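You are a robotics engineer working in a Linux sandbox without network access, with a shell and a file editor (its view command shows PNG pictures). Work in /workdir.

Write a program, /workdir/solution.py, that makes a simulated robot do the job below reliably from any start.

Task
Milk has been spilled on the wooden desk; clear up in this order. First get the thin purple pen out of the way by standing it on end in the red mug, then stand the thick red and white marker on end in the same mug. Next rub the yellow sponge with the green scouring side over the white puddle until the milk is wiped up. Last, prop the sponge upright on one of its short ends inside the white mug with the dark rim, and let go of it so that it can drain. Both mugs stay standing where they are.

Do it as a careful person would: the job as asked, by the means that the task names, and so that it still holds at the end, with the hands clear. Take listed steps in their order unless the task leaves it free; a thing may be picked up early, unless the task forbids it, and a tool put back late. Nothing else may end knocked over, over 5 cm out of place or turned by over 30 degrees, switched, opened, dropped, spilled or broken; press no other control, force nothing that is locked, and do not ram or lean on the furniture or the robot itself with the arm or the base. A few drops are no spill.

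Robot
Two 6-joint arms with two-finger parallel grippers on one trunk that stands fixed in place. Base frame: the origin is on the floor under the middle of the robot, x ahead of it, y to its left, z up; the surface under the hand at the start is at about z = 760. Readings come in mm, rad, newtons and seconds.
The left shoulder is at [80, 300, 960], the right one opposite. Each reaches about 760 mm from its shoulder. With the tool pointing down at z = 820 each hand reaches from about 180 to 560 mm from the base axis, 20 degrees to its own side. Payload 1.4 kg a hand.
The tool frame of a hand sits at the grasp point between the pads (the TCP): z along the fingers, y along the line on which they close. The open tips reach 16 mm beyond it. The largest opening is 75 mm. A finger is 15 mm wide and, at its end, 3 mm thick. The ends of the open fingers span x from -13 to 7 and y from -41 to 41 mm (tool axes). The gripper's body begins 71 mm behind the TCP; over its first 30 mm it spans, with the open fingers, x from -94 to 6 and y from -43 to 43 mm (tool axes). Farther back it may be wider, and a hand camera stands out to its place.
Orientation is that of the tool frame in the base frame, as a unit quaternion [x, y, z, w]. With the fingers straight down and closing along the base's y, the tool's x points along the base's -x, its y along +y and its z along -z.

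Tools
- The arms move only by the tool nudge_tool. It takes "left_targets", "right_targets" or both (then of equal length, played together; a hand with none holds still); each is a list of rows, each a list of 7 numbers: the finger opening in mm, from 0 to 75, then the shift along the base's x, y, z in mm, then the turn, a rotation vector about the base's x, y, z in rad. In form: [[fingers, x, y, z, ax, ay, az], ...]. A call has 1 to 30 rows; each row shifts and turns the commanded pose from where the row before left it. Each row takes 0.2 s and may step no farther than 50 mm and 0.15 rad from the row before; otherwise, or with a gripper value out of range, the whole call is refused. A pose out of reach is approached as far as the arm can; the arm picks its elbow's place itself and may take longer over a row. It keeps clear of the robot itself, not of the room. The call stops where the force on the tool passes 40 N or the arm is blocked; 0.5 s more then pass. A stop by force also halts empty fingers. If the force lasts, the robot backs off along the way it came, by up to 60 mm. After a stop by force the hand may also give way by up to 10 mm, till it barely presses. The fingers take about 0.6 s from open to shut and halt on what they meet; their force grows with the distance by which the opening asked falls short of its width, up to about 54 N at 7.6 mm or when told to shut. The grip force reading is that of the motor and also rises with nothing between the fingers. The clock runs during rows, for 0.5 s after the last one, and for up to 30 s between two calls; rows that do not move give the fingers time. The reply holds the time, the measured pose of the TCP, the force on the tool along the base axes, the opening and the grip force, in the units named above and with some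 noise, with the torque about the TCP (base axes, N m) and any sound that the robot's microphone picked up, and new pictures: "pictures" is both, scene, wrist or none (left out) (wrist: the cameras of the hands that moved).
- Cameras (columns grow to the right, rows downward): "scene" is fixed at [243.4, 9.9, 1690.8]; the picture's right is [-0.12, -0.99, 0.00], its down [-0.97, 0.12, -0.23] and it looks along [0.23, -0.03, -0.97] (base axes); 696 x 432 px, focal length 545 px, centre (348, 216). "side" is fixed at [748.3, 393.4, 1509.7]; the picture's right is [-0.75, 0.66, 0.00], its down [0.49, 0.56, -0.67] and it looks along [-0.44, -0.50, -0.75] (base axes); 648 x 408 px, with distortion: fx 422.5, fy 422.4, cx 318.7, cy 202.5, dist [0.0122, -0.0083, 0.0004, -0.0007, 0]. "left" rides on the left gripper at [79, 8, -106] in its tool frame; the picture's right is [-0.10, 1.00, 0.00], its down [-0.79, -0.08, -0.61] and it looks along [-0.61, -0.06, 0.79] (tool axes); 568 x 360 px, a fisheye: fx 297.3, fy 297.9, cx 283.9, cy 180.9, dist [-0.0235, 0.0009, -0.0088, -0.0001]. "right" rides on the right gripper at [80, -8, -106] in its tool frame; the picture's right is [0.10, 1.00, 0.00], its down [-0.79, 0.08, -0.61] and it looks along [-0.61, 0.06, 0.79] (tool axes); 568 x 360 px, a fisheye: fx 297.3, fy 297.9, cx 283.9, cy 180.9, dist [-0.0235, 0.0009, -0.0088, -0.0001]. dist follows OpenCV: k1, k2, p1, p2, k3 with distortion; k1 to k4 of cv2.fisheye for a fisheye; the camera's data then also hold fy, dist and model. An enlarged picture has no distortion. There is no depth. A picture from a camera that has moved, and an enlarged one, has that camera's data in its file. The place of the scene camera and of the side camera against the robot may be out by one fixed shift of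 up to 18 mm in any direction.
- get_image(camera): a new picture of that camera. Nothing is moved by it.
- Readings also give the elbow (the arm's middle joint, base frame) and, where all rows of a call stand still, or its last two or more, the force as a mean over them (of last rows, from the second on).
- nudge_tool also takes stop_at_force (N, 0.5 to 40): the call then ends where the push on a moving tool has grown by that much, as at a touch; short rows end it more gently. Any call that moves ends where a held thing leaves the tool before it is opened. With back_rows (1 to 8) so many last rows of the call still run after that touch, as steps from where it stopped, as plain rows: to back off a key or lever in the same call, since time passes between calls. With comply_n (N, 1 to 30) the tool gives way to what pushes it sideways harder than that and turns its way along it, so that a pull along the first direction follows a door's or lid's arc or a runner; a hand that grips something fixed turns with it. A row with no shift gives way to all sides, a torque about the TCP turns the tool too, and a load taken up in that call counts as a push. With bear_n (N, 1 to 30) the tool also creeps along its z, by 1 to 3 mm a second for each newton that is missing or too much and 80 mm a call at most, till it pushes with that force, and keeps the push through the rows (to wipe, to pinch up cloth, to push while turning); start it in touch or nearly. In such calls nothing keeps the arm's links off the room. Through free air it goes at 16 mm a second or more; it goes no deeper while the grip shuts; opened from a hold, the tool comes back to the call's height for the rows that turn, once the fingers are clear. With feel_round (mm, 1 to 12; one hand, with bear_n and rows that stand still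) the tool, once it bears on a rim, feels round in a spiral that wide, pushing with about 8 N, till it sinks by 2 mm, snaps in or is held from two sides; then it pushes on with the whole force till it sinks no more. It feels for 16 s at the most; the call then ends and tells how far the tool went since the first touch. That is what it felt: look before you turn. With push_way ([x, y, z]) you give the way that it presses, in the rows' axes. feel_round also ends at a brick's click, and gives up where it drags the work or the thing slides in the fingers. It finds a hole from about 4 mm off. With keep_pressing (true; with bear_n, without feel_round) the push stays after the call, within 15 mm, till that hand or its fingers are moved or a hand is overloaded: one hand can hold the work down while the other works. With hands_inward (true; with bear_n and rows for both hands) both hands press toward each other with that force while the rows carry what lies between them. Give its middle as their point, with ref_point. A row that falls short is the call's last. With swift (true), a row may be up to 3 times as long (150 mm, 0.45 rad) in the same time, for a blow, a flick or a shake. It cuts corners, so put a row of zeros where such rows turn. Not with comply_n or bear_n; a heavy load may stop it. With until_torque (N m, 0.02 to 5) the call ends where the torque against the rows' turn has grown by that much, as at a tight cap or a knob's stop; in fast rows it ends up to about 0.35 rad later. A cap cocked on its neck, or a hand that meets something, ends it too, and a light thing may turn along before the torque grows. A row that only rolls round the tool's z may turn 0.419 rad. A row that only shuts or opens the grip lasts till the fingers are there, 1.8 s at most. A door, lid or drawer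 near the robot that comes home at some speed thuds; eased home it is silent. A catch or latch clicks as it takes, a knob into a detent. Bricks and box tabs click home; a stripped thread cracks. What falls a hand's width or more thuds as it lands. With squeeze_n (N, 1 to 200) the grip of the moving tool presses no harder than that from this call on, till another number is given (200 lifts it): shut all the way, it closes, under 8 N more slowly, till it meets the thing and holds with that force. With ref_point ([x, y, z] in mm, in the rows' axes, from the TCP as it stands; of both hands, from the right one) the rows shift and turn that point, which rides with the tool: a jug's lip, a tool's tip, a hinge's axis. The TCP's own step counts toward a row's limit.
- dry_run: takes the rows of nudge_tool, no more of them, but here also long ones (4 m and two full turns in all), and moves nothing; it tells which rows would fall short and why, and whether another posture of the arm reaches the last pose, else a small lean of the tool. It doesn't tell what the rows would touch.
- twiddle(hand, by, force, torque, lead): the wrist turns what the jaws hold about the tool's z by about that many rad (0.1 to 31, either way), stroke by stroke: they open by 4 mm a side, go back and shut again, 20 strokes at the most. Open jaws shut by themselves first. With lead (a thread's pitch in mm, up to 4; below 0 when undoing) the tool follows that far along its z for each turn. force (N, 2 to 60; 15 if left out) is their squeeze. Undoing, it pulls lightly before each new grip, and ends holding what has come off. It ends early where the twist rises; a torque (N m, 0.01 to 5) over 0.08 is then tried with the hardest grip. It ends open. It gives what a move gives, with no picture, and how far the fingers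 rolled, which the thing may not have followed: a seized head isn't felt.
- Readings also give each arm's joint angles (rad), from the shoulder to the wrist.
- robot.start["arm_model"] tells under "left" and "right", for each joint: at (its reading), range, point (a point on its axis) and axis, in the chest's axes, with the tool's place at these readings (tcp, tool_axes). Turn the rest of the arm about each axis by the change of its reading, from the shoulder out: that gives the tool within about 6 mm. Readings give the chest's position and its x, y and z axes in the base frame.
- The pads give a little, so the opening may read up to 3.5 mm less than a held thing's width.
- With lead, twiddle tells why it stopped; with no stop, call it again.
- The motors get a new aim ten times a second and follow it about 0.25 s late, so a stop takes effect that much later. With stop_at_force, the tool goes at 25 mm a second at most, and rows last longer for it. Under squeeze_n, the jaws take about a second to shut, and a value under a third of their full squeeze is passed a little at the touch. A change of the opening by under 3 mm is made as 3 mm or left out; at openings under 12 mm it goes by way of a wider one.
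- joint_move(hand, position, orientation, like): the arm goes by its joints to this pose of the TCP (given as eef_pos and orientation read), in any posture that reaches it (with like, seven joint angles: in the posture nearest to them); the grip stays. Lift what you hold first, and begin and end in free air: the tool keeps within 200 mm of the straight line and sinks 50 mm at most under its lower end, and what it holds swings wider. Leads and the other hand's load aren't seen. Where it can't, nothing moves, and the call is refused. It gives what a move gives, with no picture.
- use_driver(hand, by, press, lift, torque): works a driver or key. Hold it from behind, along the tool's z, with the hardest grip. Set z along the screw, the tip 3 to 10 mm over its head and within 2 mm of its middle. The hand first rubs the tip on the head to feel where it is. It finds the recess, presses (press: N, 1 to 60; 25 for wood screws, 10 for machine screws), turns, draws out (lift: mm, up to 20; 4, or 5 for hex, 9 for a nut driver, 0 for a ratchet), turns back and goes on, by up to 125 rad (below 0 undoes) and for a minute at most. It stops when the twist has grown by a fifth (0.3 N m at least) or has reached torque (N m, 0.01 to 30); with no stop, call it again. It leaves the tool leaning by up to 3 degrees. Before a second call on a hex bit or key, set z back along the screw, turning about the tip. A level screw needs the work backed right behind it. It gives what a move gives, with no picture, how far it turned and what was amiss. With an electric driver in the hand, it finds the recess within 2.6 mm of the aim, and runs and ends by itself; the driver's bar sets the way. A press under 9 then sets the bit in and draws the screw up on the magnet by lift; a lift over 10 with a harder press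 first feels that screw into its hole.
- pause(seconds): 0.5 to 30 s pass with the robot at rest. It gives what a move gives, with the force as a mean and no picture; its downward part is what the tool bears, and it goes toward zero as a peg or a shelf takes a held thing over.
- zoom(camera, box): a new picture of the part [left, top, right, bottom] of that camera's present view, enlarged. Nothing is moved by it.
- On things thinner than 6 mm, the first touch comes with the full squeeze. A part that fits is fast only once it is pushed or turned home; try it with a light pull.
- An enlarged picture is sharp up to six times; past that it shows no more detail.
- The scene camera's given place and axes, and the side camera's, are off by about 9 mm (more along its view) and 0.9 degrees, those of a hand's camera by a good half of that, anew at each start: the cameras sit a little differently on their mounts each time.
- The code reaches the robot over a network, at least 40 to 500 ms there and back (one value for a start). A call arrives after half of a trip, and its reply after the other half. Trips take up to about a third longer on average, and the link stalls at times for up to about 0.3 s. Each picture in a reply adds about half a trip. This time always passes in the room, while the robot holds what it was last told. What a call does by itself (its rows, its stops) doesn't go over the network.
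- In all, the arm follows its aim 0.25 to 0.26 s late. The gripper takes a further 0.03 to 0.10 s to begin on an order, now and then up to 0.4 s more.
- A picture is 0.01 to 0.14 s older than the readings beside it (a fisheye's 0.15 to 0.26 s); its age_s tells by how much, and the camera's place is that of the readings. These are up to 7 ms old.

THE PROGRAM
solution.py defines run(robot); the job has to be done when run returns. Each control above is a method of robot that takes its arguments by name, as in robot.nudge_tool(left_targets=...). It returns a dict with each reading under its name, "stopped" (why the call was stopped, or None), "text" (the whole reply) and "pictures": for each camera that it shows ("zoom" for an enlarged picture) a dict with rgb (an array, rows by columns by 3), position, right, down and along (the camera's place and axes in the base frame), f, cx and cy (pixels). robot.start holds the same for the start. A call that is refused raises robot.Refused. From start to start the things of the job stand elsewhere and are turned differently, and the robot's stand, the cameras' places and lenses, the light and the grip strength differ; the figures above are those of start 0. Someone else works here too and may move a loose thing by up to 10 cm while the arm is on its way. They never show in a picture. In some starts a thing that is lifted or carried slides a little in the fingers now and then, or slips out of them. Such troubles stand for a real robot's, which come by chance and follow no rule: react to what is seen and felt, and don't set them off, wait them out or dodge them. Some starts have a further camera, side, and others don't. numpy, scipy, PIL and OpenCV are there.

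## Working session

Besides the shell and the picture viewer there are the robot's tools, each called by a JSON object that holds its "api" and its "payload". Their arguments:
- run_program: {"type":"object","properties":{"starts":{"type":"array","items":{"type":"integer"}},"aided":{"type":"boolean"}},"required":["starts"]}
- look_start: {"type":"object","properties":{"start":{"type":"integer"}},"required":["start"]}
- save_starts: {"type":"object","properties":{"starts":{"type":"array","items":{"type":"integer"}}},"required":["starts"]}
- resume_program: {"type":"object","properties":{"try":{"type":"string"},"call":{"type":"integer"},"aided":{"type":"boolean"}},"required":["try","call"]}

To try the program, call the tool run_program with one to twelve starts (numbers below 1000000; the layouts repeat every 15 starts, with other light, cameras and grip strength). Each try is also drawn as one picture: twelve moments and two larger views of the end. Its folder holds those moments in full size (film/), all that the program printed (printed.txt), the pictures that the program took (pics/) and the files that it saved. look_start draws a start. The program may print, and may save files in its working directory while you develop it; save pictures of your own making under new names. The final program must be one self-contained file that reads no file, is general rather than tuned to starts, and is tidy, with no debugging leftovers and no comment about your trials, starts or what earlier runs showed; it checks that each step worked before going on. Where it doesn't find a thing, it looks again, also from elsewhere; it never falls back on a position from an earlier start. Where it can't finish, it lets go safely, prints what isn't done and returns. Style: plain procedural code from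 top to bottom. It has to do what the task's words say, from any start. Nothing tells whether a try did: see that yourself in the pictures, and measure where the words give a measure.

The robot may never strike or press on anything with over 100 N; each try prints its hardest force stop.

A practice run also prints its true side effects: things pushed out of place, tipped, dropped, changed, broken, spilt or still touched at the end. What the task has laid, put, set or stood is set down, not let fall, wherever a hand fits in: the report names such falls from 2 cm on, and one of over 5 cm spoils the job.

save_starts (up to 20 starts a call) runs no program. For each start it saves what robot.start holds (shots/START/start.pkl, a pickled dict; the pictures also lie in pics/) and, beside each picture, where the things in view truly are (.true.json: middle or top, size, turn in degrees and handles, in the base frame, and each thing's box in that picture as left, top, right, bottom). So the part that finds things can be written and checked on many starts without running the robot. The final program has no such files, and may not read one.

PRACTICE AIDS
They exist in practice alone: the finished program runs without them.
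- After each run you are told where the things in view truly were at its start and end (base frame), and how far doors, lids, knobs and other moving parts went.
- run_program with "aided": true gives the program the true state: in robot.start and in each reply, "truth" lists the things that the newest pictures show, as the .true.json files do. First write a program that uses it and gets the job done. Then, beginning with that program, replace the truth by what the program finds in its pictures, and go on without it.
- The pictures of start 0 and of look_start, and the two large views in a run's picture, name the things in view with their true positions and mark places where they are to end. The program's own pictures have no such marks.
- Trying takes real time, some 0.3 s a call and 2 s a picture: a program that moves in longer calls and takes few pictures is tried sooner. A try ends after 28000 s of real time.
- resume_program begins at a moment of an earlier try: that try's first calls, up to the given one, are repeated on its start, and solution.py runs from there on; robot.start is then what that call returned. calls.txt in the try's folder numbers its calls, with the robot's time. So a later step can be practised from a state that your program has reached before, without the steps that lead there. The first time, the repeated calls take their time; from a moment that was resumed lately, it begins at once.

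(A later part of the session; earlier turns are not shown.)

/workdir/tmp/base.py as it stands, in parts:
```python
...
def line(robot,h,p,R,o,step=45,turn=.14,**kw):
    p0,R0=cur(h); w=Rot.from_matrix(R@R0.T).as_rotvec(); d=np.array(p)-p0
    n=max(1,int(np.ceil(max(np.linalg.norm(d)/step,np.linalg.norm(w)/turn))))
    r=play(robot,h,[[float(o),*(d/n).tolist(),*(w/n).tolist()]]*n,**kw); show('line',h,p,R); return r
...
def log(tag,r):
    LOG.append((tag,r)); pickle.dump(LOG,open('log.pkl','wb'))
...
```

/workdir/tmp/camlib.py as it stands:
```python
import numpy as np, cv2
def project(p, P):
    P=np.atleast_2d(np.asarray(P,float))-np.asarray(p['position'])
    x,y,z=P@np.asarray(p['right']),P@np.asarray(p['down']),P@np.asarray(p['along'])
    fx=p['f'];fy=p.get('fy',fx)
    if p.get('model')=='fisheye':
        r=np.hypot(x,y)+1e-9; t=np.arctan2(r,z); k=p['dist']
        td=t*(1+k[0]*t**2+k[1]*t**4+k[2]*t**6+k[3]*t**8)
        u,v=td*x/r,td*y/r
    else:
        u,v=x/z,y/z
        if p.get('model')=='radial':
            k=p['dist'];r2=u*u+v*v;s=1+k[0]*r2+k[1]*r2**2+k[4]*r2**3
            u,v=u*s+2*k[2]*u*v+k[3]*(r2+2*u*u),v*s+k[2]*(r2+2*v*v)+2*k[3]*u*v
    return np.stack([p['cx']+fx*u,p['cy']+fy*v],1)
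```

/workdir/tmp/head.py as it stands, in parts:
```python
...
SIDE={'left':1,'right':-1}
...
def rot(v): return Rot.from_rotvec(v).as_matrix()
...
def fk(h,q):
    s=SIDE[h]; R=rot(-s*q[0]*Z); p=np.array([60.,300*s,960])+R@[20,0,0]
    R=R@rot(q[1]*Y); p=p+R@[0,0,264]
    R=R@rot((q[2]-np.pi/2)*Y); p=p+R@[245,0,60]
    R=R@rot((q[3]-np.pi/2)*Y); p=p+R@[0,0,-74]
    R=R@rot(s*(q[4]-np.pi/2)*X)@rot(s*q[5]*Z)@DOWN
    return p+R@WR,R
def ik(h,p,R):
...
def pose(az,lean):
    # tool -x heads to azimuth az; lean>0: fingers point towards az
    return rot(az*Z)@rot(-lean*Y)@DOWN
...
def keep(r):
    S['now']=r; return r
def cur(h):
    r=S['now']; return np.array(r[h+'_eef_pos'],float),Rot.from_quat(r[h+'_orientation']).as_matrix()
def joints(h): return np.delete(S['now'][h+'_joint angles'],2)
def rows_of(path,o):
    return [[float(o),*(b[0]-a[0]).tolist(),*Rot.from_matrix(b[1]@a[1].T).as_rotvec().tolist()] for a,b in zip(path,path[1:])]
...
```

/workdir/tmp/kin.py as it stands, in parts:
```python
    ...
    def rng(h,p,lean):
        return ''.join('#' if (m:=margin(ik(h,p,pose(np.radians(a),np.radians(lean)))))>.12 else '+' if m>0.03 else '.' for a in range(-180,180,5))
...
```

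View /workdir/tmp/m1.png

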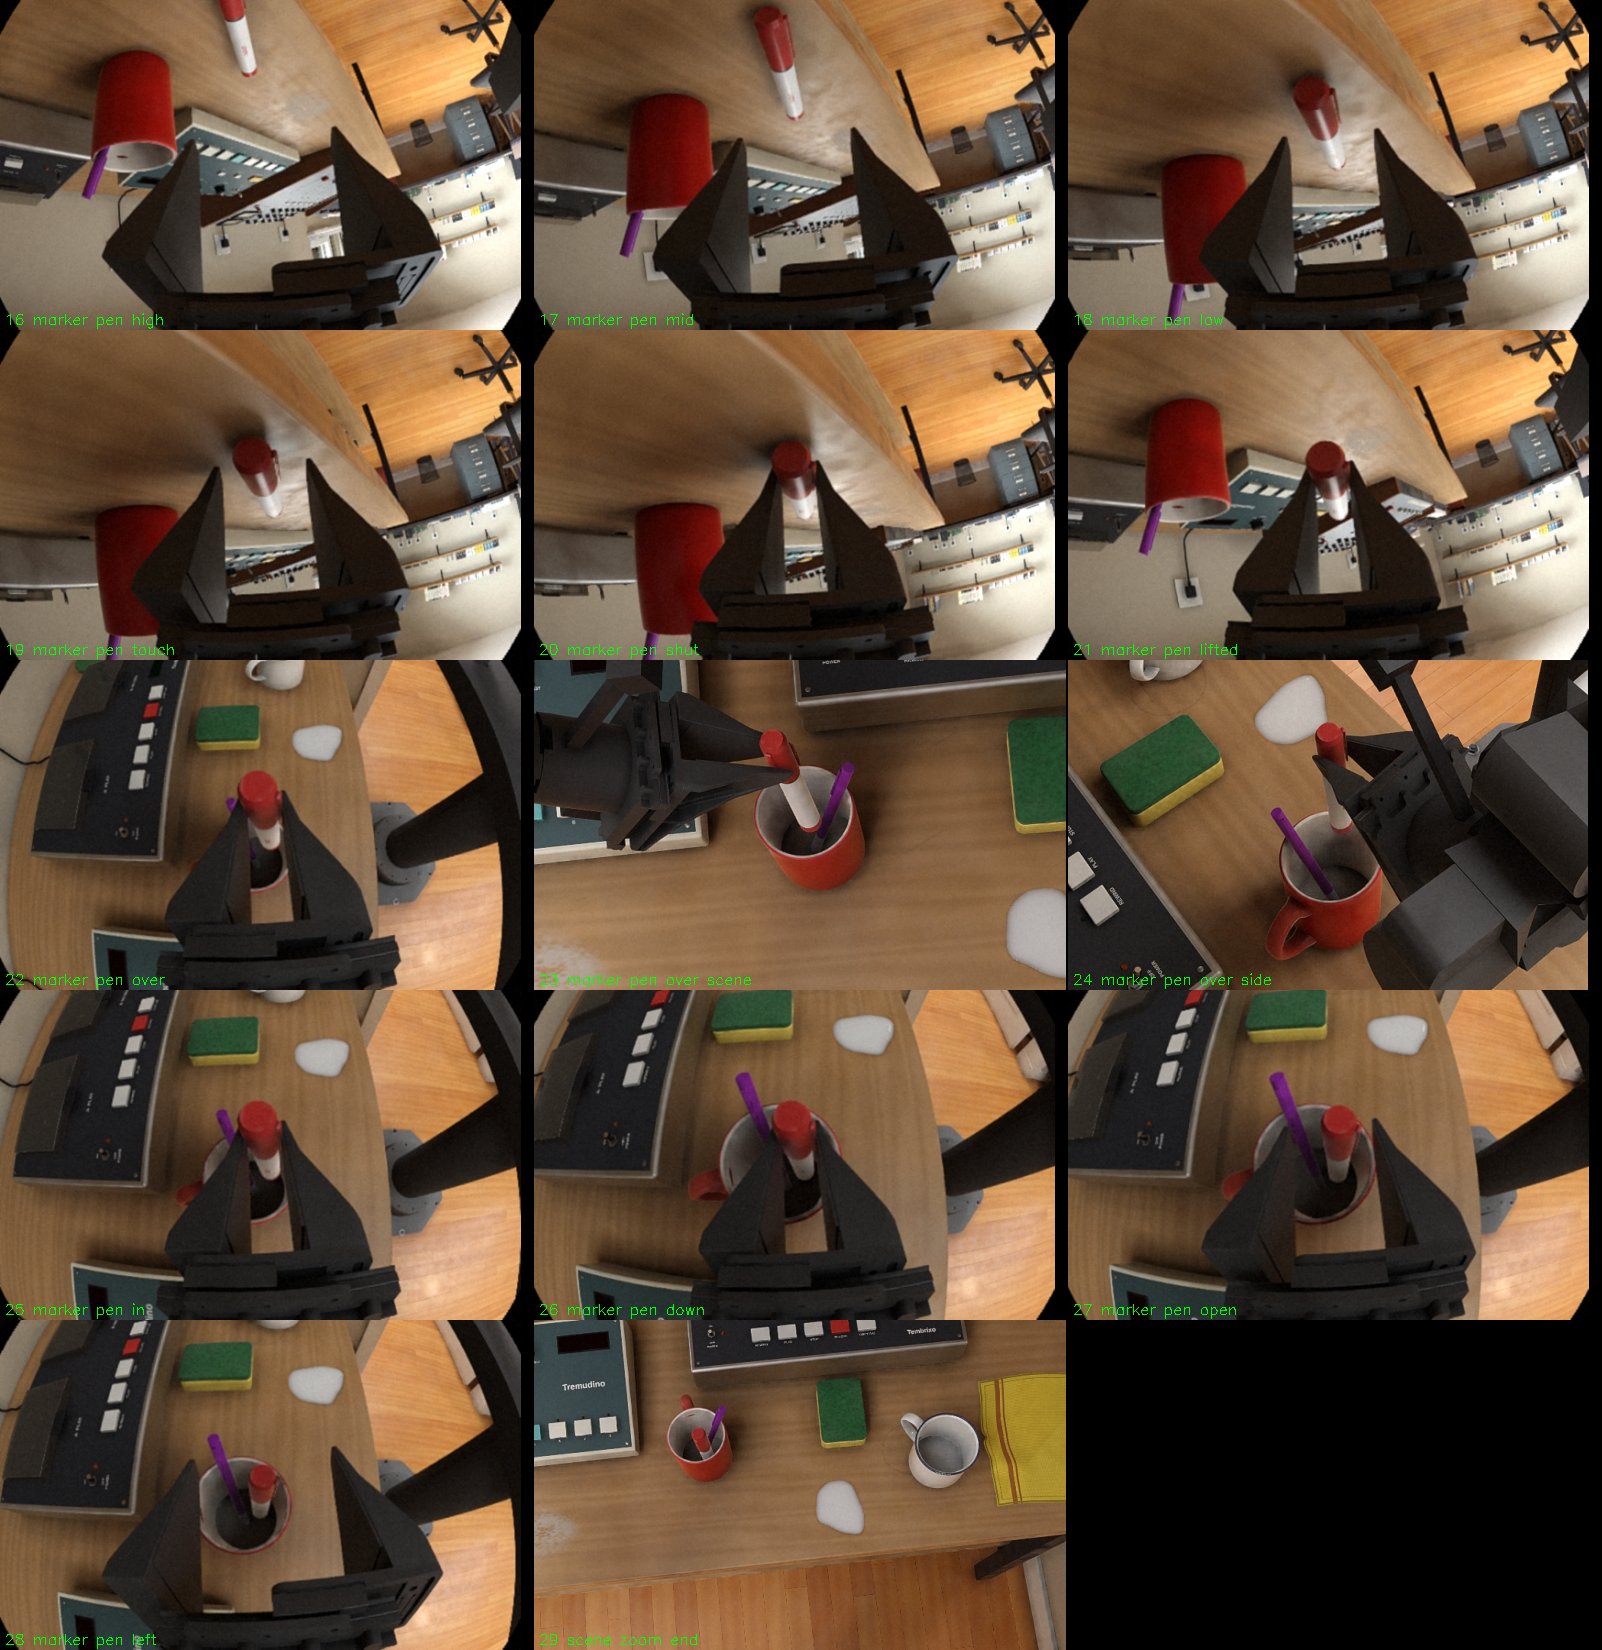

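View /workdir/tmp/m.png

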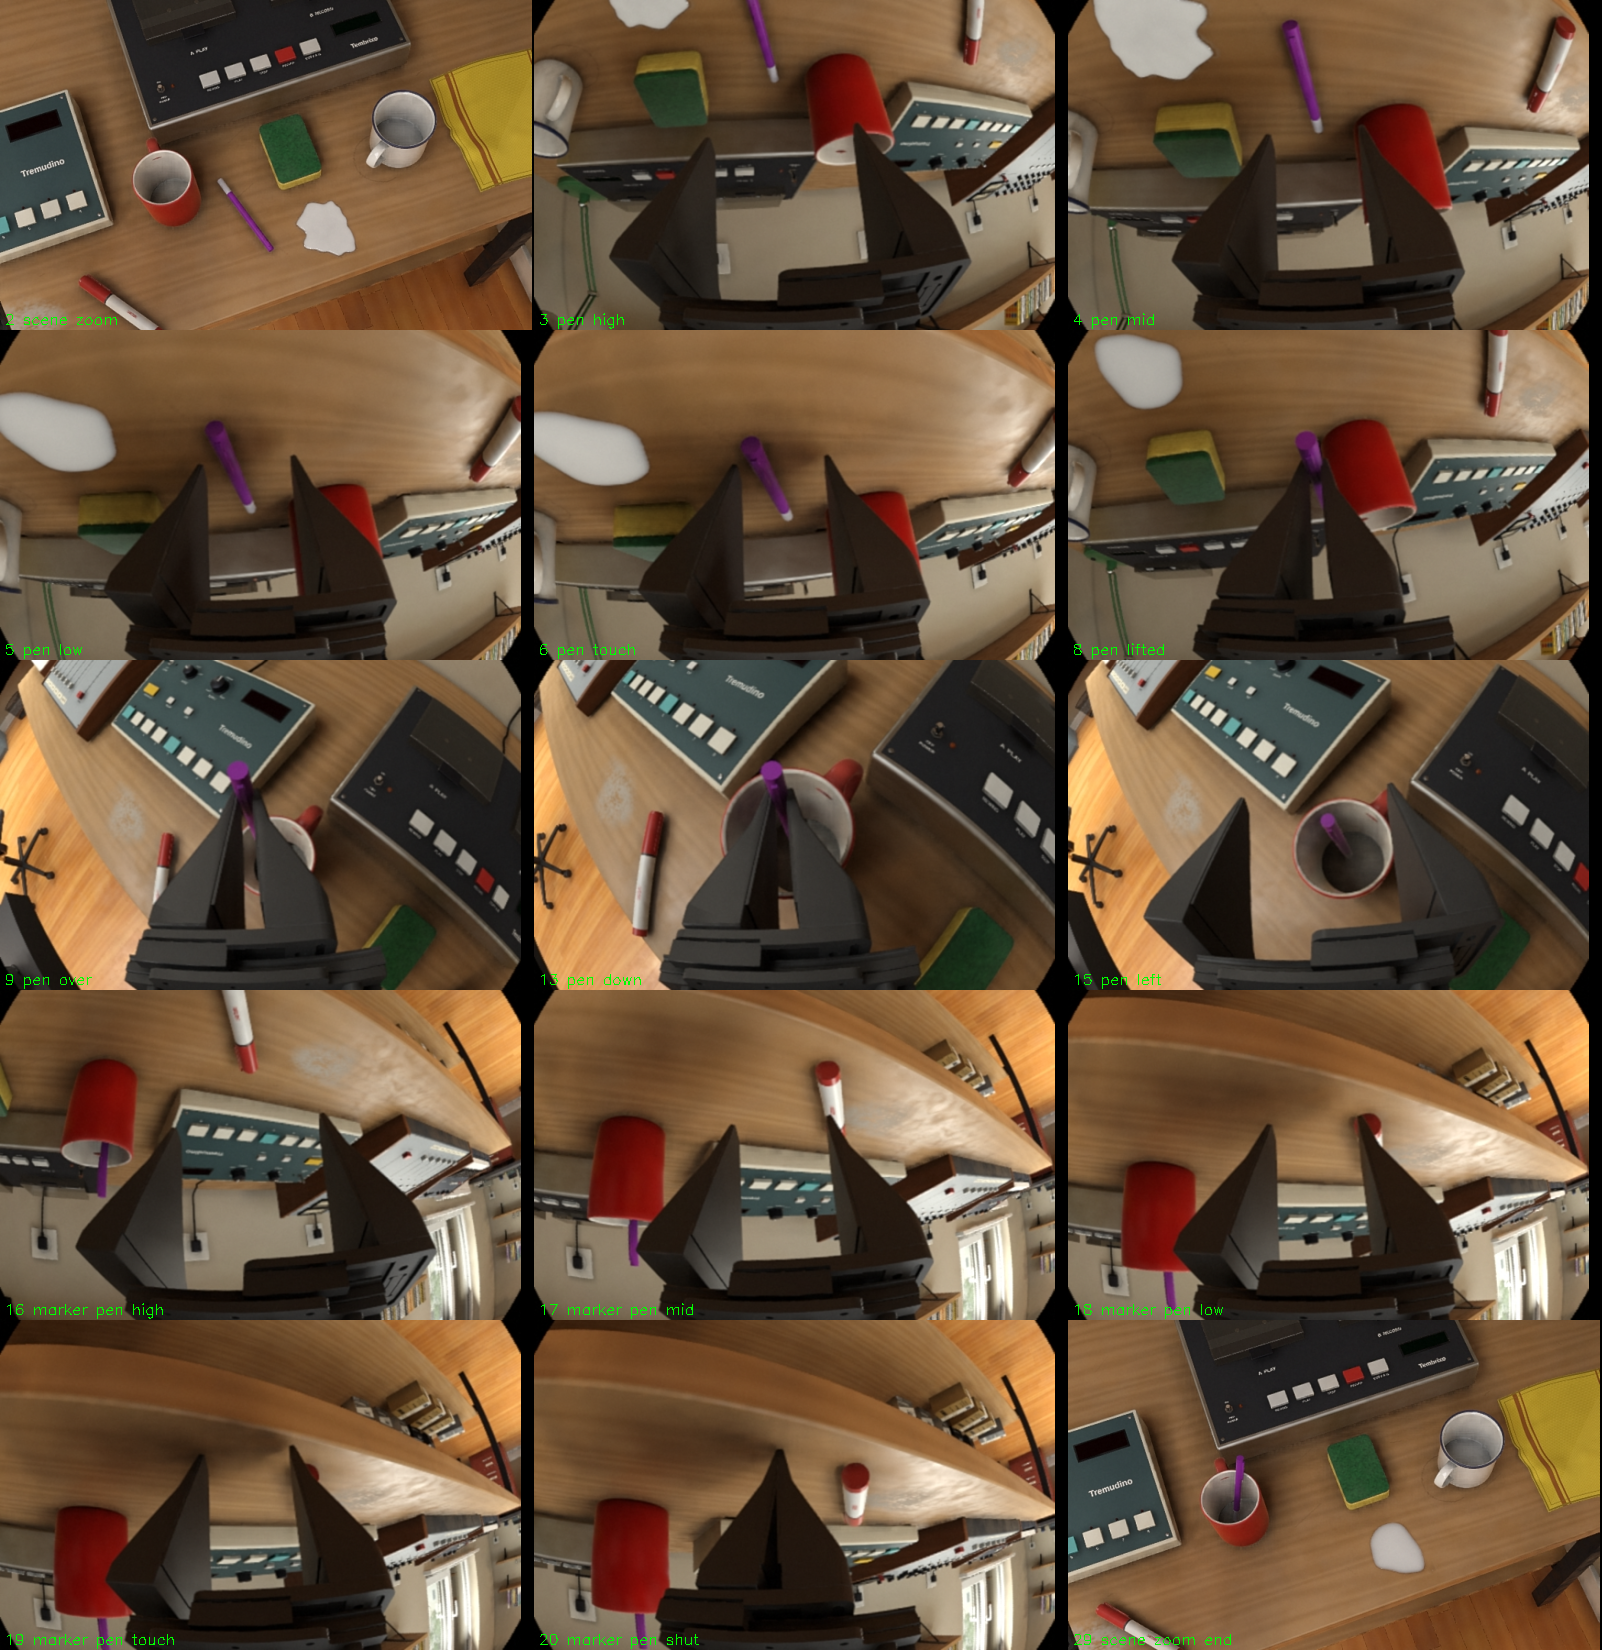

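```bash
cd /workdir; cat > tmp/exp2.py <<'E'
def run(robot):
    keep(robot.start); rng=np.random.default_rng(1); D=[]
    C={h:cur(h) for h in SIDE}
    def move(goal,n,tag):
        kw={}
        for h in SIDE:
            q0=ik(h,*C[h]); q1=ik(h,*goal[h]); t=np.linspace(0,1,n+1); t=.5*t+.5*(3*t*t-2*t**3) if tag!='slow' else t
            kw[h+'_targets']=rows_of([fk(h,q0+(q1-q0)*s) for s in t],75)
        r=keep(robot.nudge_tool(**kw))
        for h in SIDE: C[h]=goal[h]
        D.append((tag,n,{h:(ik(h,*C[h]),joints(h),C[h][0],cur(h)[0],r[h+'_contact_force'],r[h+'_torque']) for h in SIDE},r['time'],r['stopped']))
    move({h:(C[h][0]+[0,0,90],C[h][1]) for h in SIDE},4,'big')
    B={'left':(np.array([545.,125,960]),pose(np.radians(95),np.radians(-55))),'right':(np.array([518.,-220,950]),pose(np.radians(-95),np.radians(-55)))}
    for phase in range(2):
        move(B,26,'big')
        for i in range(22):
            amp=[30,6,3,15,6][i%5]
            goal={}
            for h in SIDE:
                c=B[h][0] if i%5==0 else C[h][0]
                goal[h]=(c+rng.uniform(-1,1,3)*amp*[.6,1,1],rot(rng.uniform(-1,1,3)*amp*.002)@B[h][1])
            move(goal,[3,1,1,3,3][i%5] if i%2 else [6,2,2,2,1][i%5],'eased' if i%3 else 'slow')
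        B={'left':(np.array([440.,200,900]),pose(np.radians(20),np.radians(35))),'right':(np.array([520.,-80,900]),pose(np.radians(0),np.radians(35)))}
    pickle.dump(D,open('sysid.pkl','wb'))
E
cat tmp/head.py tmp/exp2.py > solution.py
```

```text
(no output)
```

{"api": "run_program", "payload": {"starts": [0,1], "aided": true}}

```text
start 0: the program ran to its end; ended at 63 s after 47 calls; force stops 0; side effects: sponge was laid on the spill, not wiped over it; picture: runs/005_start0/film.png
truly, at the start (base frame, mm): pen middle [545.0, 30.0, 765.0], turned 0.0 degrees; mug middle [579.0, 118.0, 807.0], turned 12.0 degrees; marker pen middle [448.0, 143.0, 769.0], turned -116.0 degrees; sponge middle [603.0, -89.0, 776.0]; enamel mug middle [529.0, -210.0, 800.0], turned 41.0 degrees; dust cloth middle [537.0, -396.0, 761.0], its own corners [[433.0, -496.0, 761.0], [631.0, -500.0, 762.0], [635.0, -302.0, 762.0], [441.0, -297.0, 762.0]], 100% lying open; step six button middle [613.0, 316.0, 800.0], slid to -0.0 (shut 0.0, open 3.0); step seven button middle [613.0, 280.0, 800.0], slid to -0.0 (shut 0.0, open 3.0); step five button middle [613.0, 352.0, 800.0], slid to -0.0 (shut 0.0, open 3.0); step eight button middle [613.0, 244.0, 800.0], slid to -0.0 (shut 0.0, open 3.0); step four button middle [613.0, 388.0, 800.0], slid to -0.0 (shut 0.0, open 3.0); step three button middle [613.0, 424.0, 800.0], slid to -0.0 (shut 0.0, open 3.0); step two button middle [613.0, 460.0, 800.0], slid to -0.0 (shut 0.0, open 3.0); tap tempo button middle [669.0, 370.0, 808.0], slid to -0.0 (shut 0.0, open 3.0); pattern clear button middle [669.0, 420.0, 808.0], slid to -0.0 (shut 0.0, open 3.0); drum machine middle [675.0, 370.0, 790.0], turned -90.0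 degrees
truly, at the end (base frame, mm): pen middle [545.0, 30.0, 765.0], turned 0.0 degrees; mug middle [579.0, 118.0, 807.0], turned 12.0 degrees; marker pen middle [448.0, 143.0, 769.0], turned -116.0 degrees; sponge middle [603.0, -89.0, 776.0]; enamel mug middle [529.0, -210.0, 800.0], turned 41.0 degrees; step eight button middle [613.0, 244.0, 800.0], slid to -0.0 (shut 0.0, open 3.0); step seven button middle [613.0, 280.0, 800.0], slid to -0.0 (shut 0.0, open 3.0); cassette record button middle [715.0, -99.0, 824.0], slid to -0.0 (shut 0.0, open 3.0); cassette stop button middle [715.0, -61.0, 824.0], slid to -0.0 (shut 0.0, open 3.0); cassette copy button middle [715.0, -137.0, 824.0], slid to -0.0 (shut 0.0, open 3.0); cassette play button middle [715.0, -23.0, 824.0], slid to -0.0 (shut 0.0, open 3.0); step six button middle [613.0, 316.0, 800.0], slid to -0.0 (shut 0.0, open 3.0); cassette rewind button middle [715.0, 15.0, 824.0], slid to -0.0 (shut 0.0, open 3.0); step five button middle [613.0, 352.0, 800.0], slid to -0.0 (shut 0.0, open 3.0); step four button middle [613.0, 388.0, 800.0], slid to -0.0 (shut 0.0, open 3.0); cassette deck switch middle [721.0, 85.0, 833.0], turned to 0.0 degrees (shut 0.0, open 36.0)
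truly, parts that move: step six button slides from 0 (shut) to 3 (open) mm: -0 at the start, -0 to -0 on the way, -0 at the end; step seven button slides from 0 (shut) to 3 (open) mm: -0 at the start, -0 to -0 on the way, -0 at the end; step five button slides from 0 (shut) to 3 (open) mm: -0 at the start, -0 to -0 on the way, -0 at the end; step eight button slides from 0 (shut) to 3 (open) mm: -0 at the start, -0 to -0 on the way, -0 at the end; step four button slides from 0 (shut) to 3 (open) mm: -0 at the start, -0 to -0 on the way, -0 at the end; step three button slides from 0 (shut) to 3 (open) mm: -0 at the start, -0 to -0 on the way, -0 at the end; step two button slides from 0 (shut) to 3 (open) mm: -0 at the start, -0 to -0 on the way, -0 at the end; tap tempo button slides from 0 (shut) to 3 (open) mm: -0 at the start, -0 to -0 on the way, -0 at the end

start 1: the program ran to its end; ended at 76 s after 47 calls; force stops 0; side effects: sponge was laid on the spill, not wiped over it; picture: runs/005_start1/film.png
truly, at the start (base frame, mm): pen middle [508.0, -63.0, 765.0], turned 1.0 degrees; mug middle [548.0, 20.0, 807.0], turned 0.0 degrees; marker pen middle [421.0, 157.0, 769.0], turned -86.0 degrees; sponge middle [556.0, -150.0, 776.0]; enamel mug middle [525.0, -308.0, 800.0], turned 70.0 degrees; step four button middle [563.0, 288.0, 800.0], slid to -0.0 (shut 0.0, open 3.0); step three button middle [563.0, 324.0, 800.0], slid to -0.0 (shut 0.0, open 3.0); step five button middle [563.0, 252.0, 800.0], slid to -0.0 (shut 0.0, open 3.0); step two button middle [563.0, 360.0, 800.0], slid to -0.0 (shut 0.0, open 3.0); step six button middle [563.0, 216.0, 800.0], slid to -0.0 (shut 0.0, open 3.0); step one button middle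 [563.0, 396.0, 800.0], slid to -0.0 (shut 0.0, open 3.0); step seven button middle [563.0, 180.0, 800.0], slid to -0.0 (shut 0.0, open 3.0); pattern clear button middle [619.0, 320.0, 808.0], slid to -0.0 (shut 0.0, open 3.0); tap tempo button middle [619.0, 270.0, 808.0], slid to -0.0 (shut 0.0, open 3.0); step eight button middle [563.0, 144.0, 800.0], slid to -0.0 (shut 0.0, open 3.0); dust cloth middle [487.0, -496.0, 761.0], its own corners [[383.0, -596.0, 761.0], [581.0, -600.0, 762.0], [585.0, -402.0, 762.0], [391.0, -397.0, 762.0]], 100% lying open
truly, at the end (base frame, mm): pen middle [508.0, -63.0, 765.0], turned 1.0 degrees; mug middle [548.0, 20.0, 807.0], turned 0.0 degrees; marker pen middle [421.0, 157.0, 769.0], turned -86.0 degrees; sponge middle [556.0, -150.0, 776.0]; enamel mug middle [525.0, -308.0, 800.0], turned 70.0 degrees; step seven button middle [563.0, 180.0, 800.0], slid to -0.0 (shut 0.0, open 3.0); step six button middle [563.0, 216.0, 800.0], slid to -0.0 (shut 0.0, open 3.0); step eight button middle [563.0, 144.0, 800.0], slid to -0.0 (shut 0.0, open 3.0); step five button middle [563.0, 252.0, 800.0], slid to -0.0 (shut 0.0, open 3.0); cassette rewind button middle [665.0, -85.0, 824.0], slid to -0.0 (shut 0.0, open 3.0); cassette play button middle [665.0, -123.0, 824.0], slid to -0.0 (shut 0.0, open 3.0); step four button middle [563.0, 288.0, 800.0], slid to -0.0 (shut 0.0, open 3.0); cassette deck switch middle [671.0, -15.0, 833.0], turned to 0.0 degrees (shut 0.0, open 36.0); cassette stop button middle [665.0, -161.0, 824.0], slid to -0.0 (shut 0.0, open 3.0); step three button middle [563.0, 324.0, 800.0], slid to -0.0 (shut 0.0, open 3.0); cassette record button middle [665.0, -199.0, 824.0], slid to -0.0 (shut 0.0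, open 3.0)
truly, parts that move: step four button slides from 0 (shut) to 3 (open) mm: -0 at the start, -0 to -0 on the way, -0 at the end; step three button slides from 0 (shut) to 3 (open) mm: -0 at the start, -0 to -0 on the way, -0 at the end; step five button slides from 0 (shut) to 3 (open) mm: -0 at the start, -0 to -0 on the way, -0 at the end; step two button slides from 0 (shut) to 3 (open) mm: -0 at the start, -0 to -0 on the way, -0 at the end; step six button slides from 0 (shut) to 3 (open) mm: -0 at the start, -0 to -0 on the way, -0 at the end; step one button slides from 0 (shut) to 3 (open) mm: -0 at the start, -0 to -0 on the way, -0 at the end; step seven button slides from 0 (shut) to 3 (open) mm: -0 at the start, -0 to -0 on the way, -0 at the end; pattern clear button slides from 0 (shut) to 3 (open) mm: -0 at the start, -0 to -0 on the way, -0 at the end
```

```bash
cd /workdir; cat > tmp/sysid.py <<'E'
import pickle,numpy as np,glob,cv2
np.set_printoptions(precision=1,suppress=True,linewidth=170)
img=np.full((4*260,6*280,3),255,np.uint8)
for k,f in enumerate(sorted(glob.glob('runs/005*/sysid.pkl'))):
    D=pickle.load(open(f,'rb'))
    for hi,h in enumerate(('left','right')):
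        for i in range(1,len(D)):
            qc,qm,pc,pm,F,T=D[i][2][h]; qc0,qm0=D[i-1][2][h][:2]
            if k==0 and hi==0 and i<26: print(D[i][0],D[i][1],D[i][4],'dqc',(qc-qc0)*1e3,'dqm',(qm-qm0)*1e3,'lag',(qc-qm)*1e3,pm-pc)
            for j in range(6):
                x=np.clip((qc-qm0)[j]*1e3,-60,60)*2.2+140+280*j; y=130-(qc-qm)[j]*1e3*5+260*(2*k+hi)
                cv2.circle(img,(int(x),int(y)),3,(255,0,0) if i<24 else (0,0,255),-1 if D[i][1]>1 else 1)
for r in range(4):
    for v in (-20,-10,0,10,20): cv2.line(img,(0,260*r+130-5*v),(2000,260*r+130-5*v),(0,0,0) if v==0 else (200,200,200))
for j in range(6):
    for v in (-40,-20,0,20,40): cv2.line(img,(int(280*j+140+2.2*v),0),(int(280*j+140+2.2*v),2000),(0,0,0) if v==0 else (200,200,200))
cv2.imwrite('tmp/m.png',img)
E
python3 tmp/sysid.py
```

```text
big 26 None dqc [  33.9  387.  -131.3 -415.2 -958.2 1779.4] dqm [  35.  365. -132. -406. -946. 1772.] lag [  2.   14.   -7.2  -7.8 -11.4   8.4] [-1.6  1.8  2.7]
slow 6 None dqc [ -50.4   35.6  -13.3   43.6   45.7 -110.3] dqm [-45.  35. -11.  28.  26. -89.] lag [ -3.3  14.6  -9.5   7.8   8.3 -12.9] [-0.6 -2.   6. ]
eased 1 None dqc [-14.6  12.7  20.9 -14.2 -55.1  -5.1] dqm [-16.  15.   9. -11. -35. -11.] lag [ -2.   12.3   2.5   4.7 -11.8  -7. ] [ 1.7 -0.3  4.5]
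eased 2 None dqc [-2.8  2.2 -4.2 -0.8 -1.   9.2] dqm [-2.  0.  2.  2. -5.  2.] lag [-2.7 14.5 -3.7  1.9 -7.8  0.2] [-0.4 -0.7  4.1]
slow 3 None dqc [ -5.1 -38.6  90.  -56.  -22.2  21.8] dqm [ -3.  -8.  89. -60. -16.  28.] lag [ -4.8 -16.1  -2.7   5.9 -13.9  -6. ] [-0.5 -1.9 -9.6]
eased 1 None dqc [ -4.8  -9.8 -13.   36.2  30.9 -37.3] dqm [ -6. -14.  -4.  27.   7. -30.] lag [ -3.5 -11.9 -11.6  15.1  10.  -13.2] [-0.5 -2.6 -6.1]
eased 3 None dqc [ 143.3  -12.6 -115.8   31.3   31.7  180.5] dqm [138. -25. -99.  28.  30. 164.] lag [  1.7   0.5 -28.4  18.4  11.7   3.3] [-2.8 -0.  -5.1]
slow 2 None dqc [  -0.9  -49.2  113.8 -160.9  -25.4   70.7] dqm [   0.  -37.   90. -137.   -7.   65.] lag [  0.8 -11.7  -4.6  -5.5  -6.7   9. ] [-1.3  0.9 -8.4]
eased 1 None dqc [  5.5  12.8 -35.1  29.1   5.9 -14.5] dqm [  2.   0. -22.  18.   0.  -7.] lag [  4.3   1.1 -17.7   5.6  -0.8   1.5] [-1.5  2.2 -5. ]
eased 2 None dqc [ -5.  -19.4  34.1  12.2  14.2 -18.1] dqm [  0. -10.  36.   3.   5.  -9.] lag [ -0.7  -8.3 -19.6  14.7   8.4  -7.6] [-2.  -0.6 -7.2]
slow 3 None dqc [  3.7  -0.7  32.8 -75.5 -17.9  32.4] dqm [  0.   0.  11. -52.  -2.  17.] lag [ 2.9 -9.   2.2 -8.7 -7.5  7.8] [ 0.2  1.9 -5. ]
eased 6 None dqc [-114.4  110.5 -234.8  314.   -30.7 -232.3] dqm [-108.   75. -199.  279.  -28. -209.] lag [ -3.5  26.5 -33.6  26.2 -10.2 -15.5] [-2.1 -0.7  1.7]
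eased 1 None dqc [ -3.4 -13.   -5.   -2.8  24.6  35.2] dqm [ -4.   7. -26.  20.   9.  16.] lag [ -2.9   6.6 -12.6   3.5   5.5   3.7] [-2.3 -2.   0.7]
slow 2 None dqc [ -4.3  21.4 -32.1  34.3  -4.8 -31.3] dqm [ -5.   2.  -7.   8.   0. -13.] lag [ -2.2  26.  -37.7  29.7   0.6 -14.6] [-2.4 -1.5  3.1]
eased 3 None dqc [   9.7  -74.6  156.2 -144.3   21.9   68.4] dqm [   7.  -33.  111. -103.   16.   49.] lag [  0.5 -15.6   7.5 -11.6   6.5   4.8] [-0.2  0.1 -4.5]
eased 1 None dqc [-16.5  42.6 -75.3 105.7 -28.8 -76.9] dqm [-12.   3. -49.  79. -16. -59.] lag [ -4.   23.9 -18.8  15.1  -6.3 -13.1] [-1.7 -1.9  4.5]
slow 3 None dqc [  72.3   23.1   47.5 -191.1   58.7   73.8] dqm [  66.   26.   35. -175.   44.   59.] lag [ 2.3 21.  -6.3 -1.1  8.4  1.8] [-1.1  0.4  8.6]
eased 2 None dqc [-12.3  15.6  22.5 -11.5 -49.1  33. ] dqm [ -5.  19.  27. -21. -30.  35.] lag [ -5.   17.7 -10.8   8.5 -10.7  -0.2] [-0.7 -1.6  4.3]
eased 1 None dqc [ -3.3  13.3 -27.   27.7  -2.3  -9.3] dqm [ -5.  20. -27.  33.  -5.  -7.] lag [ -3.2  11.  -10.7   3.2  -8.   -2.5] [-1.8 -1.   1.1]
slow 2 None dqc [  22.9  -96.9  156.1 -152.5   18.1   86.1] dqm [  14.  -65.  133. -130.    5.   70.] lag [  5.7 -21.   12.3 -19.3   5.1  13.5] [-0.2  2.8 -6.3]
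eased 3 None dqc [  7.2  15.7 -13.9  27.7  -6.4 -12.9] dqm [7. 0. 4. 8. 0. 0.] lag [ 5.9 -5.3 -5.6  0.4 -1.3  0.6] [ 0.   3.  -4.1]
eased 6 None dqc [ -7.2 -14.8  32.3  21.4   3.3 -81.4] dqm [ -2.  -9.  26.  18.   0. -71.] lag [  0.7 -11.1   0.8   3.8   2.   -9.8] [ 0.9  0.6 -4.8]
slow 1 None dqc [ -6.   -2.7  31.2 -32.3 -13.1  25.1] dqm [ -4.  -1.  31. -28.  -2.  12.] lag [ -1.3 -12.8   1.   -0.4  -9.    3.3] [-0.3 -0.2 -7. ]
big 26 None dqc [  311.6  -572.1   604.1  -339.3  1332.4 -1172.2] dqm [  304.  -576.   600.  -330.  1311. -1166.] lag [ 6.3 -8.8  5.1 -9.8 12.3 -2.9] [-0.9  0.4 -2.9]
slow 6 None dqc [ 70.8 145.5 -96.9  13.1  58.5  30.9] dqm [ 72. 120. -71.  -4.  65.  24.] lag [  5.1  16.6 -20.9   7.3   5.8   4. ] [-3.6  2.6  0.2]
```

View /workdir/tmp/m.png

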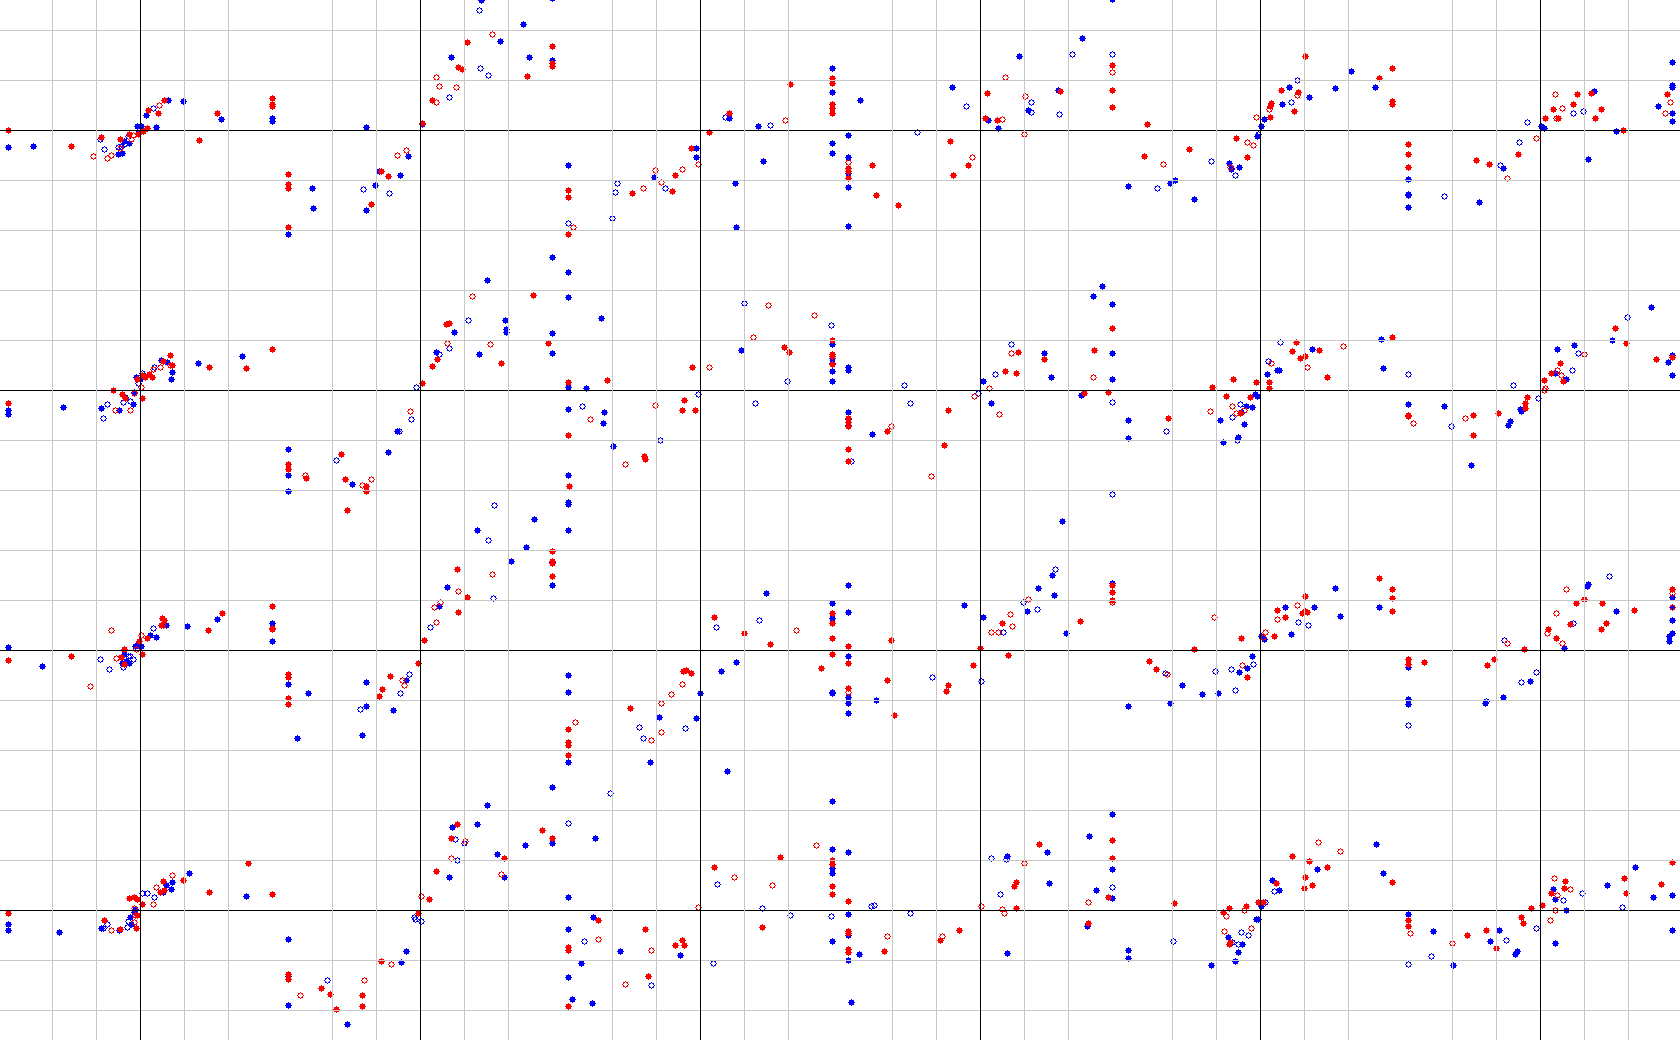

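```bash
cd /workdir; cat > tmp/cols.py <<'E'
import pickle,json,sys,numpy as np,cv2
sys.path.insert(0,'tmp')
from camlib import *
def classes(rgb):
    im=cv2.GaussianBlur(rgb.astype(np.float32),(0,0),.8)
    r,g,b=im[...,0],im[...,1],im[...,2]; top=im.max(2)+12
    ramp=lambda v,a,c: np.clip((v-a)/(c-a),0,1)
    return dict(purple=ramp((np.minimum(r,b)-g)/top,0.0,.25),
      red=ramp((r-g-1.3*np.abs(g-b))/top,.1,.45),
      green=ramp((g-np.maximum(r,b))/top,-.05,.25),
      yellow=ramp((g-b-2*np.abs(r-g))/top,0,.2),
      pale=ramp((im.max(2)-im.min(2))/top,.36,.14))
def vis(rgb):
    c=classes(rgb); o=np.zeros(rgb.shape,np.float32)
    for k,col in dict(purple=(255,0,255),red=(0,0,255),green=(0,255,0),yellow=(0,255,255)).items(): o+=c[k][...,None]*col
    o+=(c['pale']*np.clip(rgb.mean(2)/150,0,1))[...,None]*200
    return np.clip(o,0,255).astype(np.uint8)
if __name__=='__main__':
    ims=[]
    for s in (0,1,2,6,7,8,11,13,16):
        d=pickle.load(open(f'shots/{s}/start.pkl','rb')); ims.append(cv2.resize(vis(d['pictures']['scene']['rgb']),(568,360)))
    L=pickle.load(open('runs/004_start0/log.pkl','rb'))+pickle.load(open('runs/004_start3/log.pkl','rb'))
    for i in (5,15,18,25,35,47): ims.append(vis(list(L[i][1]['pictures'].values())[0]['rgb']))
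    cv2.imwrite('tmp/m.png',np.vstack([np.hstack(ims[i:i+3]) for i in range(0,15,3)]))
E
python3 tmp/cols.py
```

```text
(no output)
```

View /workdir/tmp/m.png

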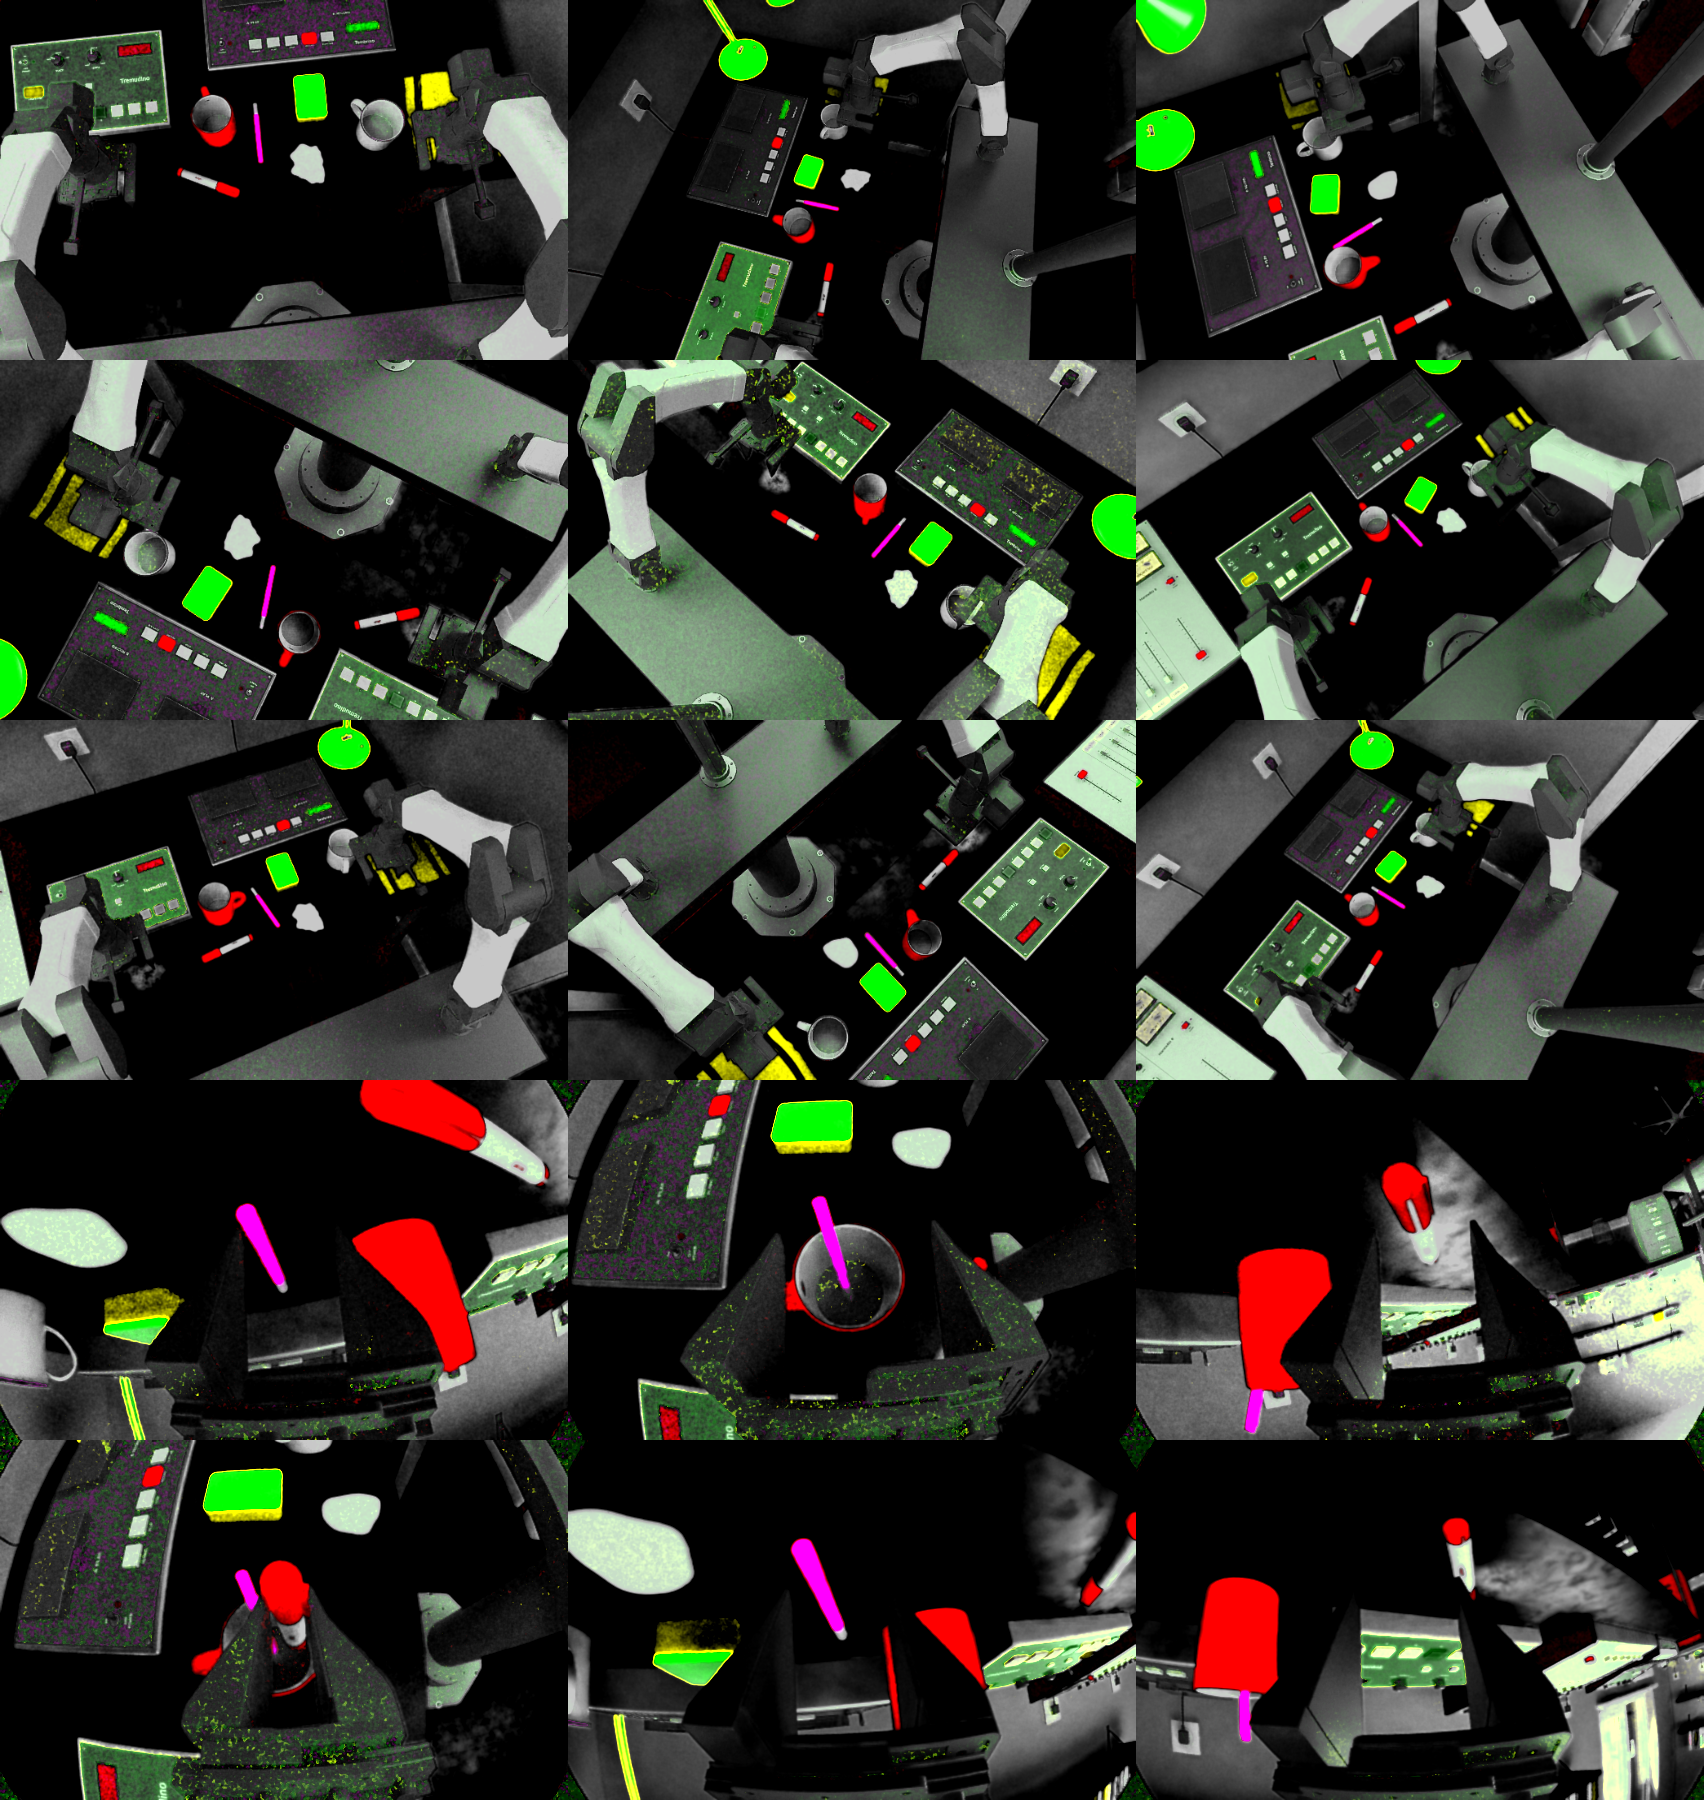

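```bash
cd /workdir; cat > tmp/meas.py <<'E'
import pickle,json,sys,numpy as np,cv2
sys.path.insert(0,'tmp')
from camlib import *
c=json.load(open('runs/002_start0/pics/003_zoom.json')); im=cv2.imread('runs/002_start0/pics/003_zoom.png')
im=np.clip((im/255.)**.7*255,0,255).astype(np.uint8)
def orth(c,im,ctr,yaw,w,h,k=6):
    A,B=np.meshgrid(np.arange(-w,w,1/k),np.arange(h,-h,-1/k)); a=np.radians(yaw)
    P=np.stack([ctr[0]+A*np.cos(a)-B*np.sin(a),ctr[1]+A*np.sin(a)+B*np.cos(a),ctr[2]+0*A],-1)
    u=project(c,P.reshape(-1,3)).reshape(*A.shape,2).astype(np.float32)
    o=cv2.remap(im,u[...,0],u[...,1],cv2.INTER_CUBIC)
    for x in range(-w,w,10):
        for y in range(-h,h,10): cv2.circle(o,(int((x+w)*k),int((h-y)*k)),2 if x==0 or y==0 else 1,(0,255,0),-1)
    return o
s=np.array([-22,-2,0])
a=np.hstack([orth(c,im,s+[545,30,765],0,70,20),orth(c,im,s+[448,143,769],-116,70,20)])
b=np.hstack([orth(c,im,s+[603,-89,792],0,70,60),orth(c,im,s+[518,-220,840],41,70,60)])
e=np.hstack([orth(c,im,s+[560,114,855],12,70,60),orth(c,im,s+[518,-220,762],41,70,60)])
cv2.imwrite('tmp/m.png',np.vstack([a,b,e]))
E
python3 tmp/meas.py
```

```text
(no output)
```

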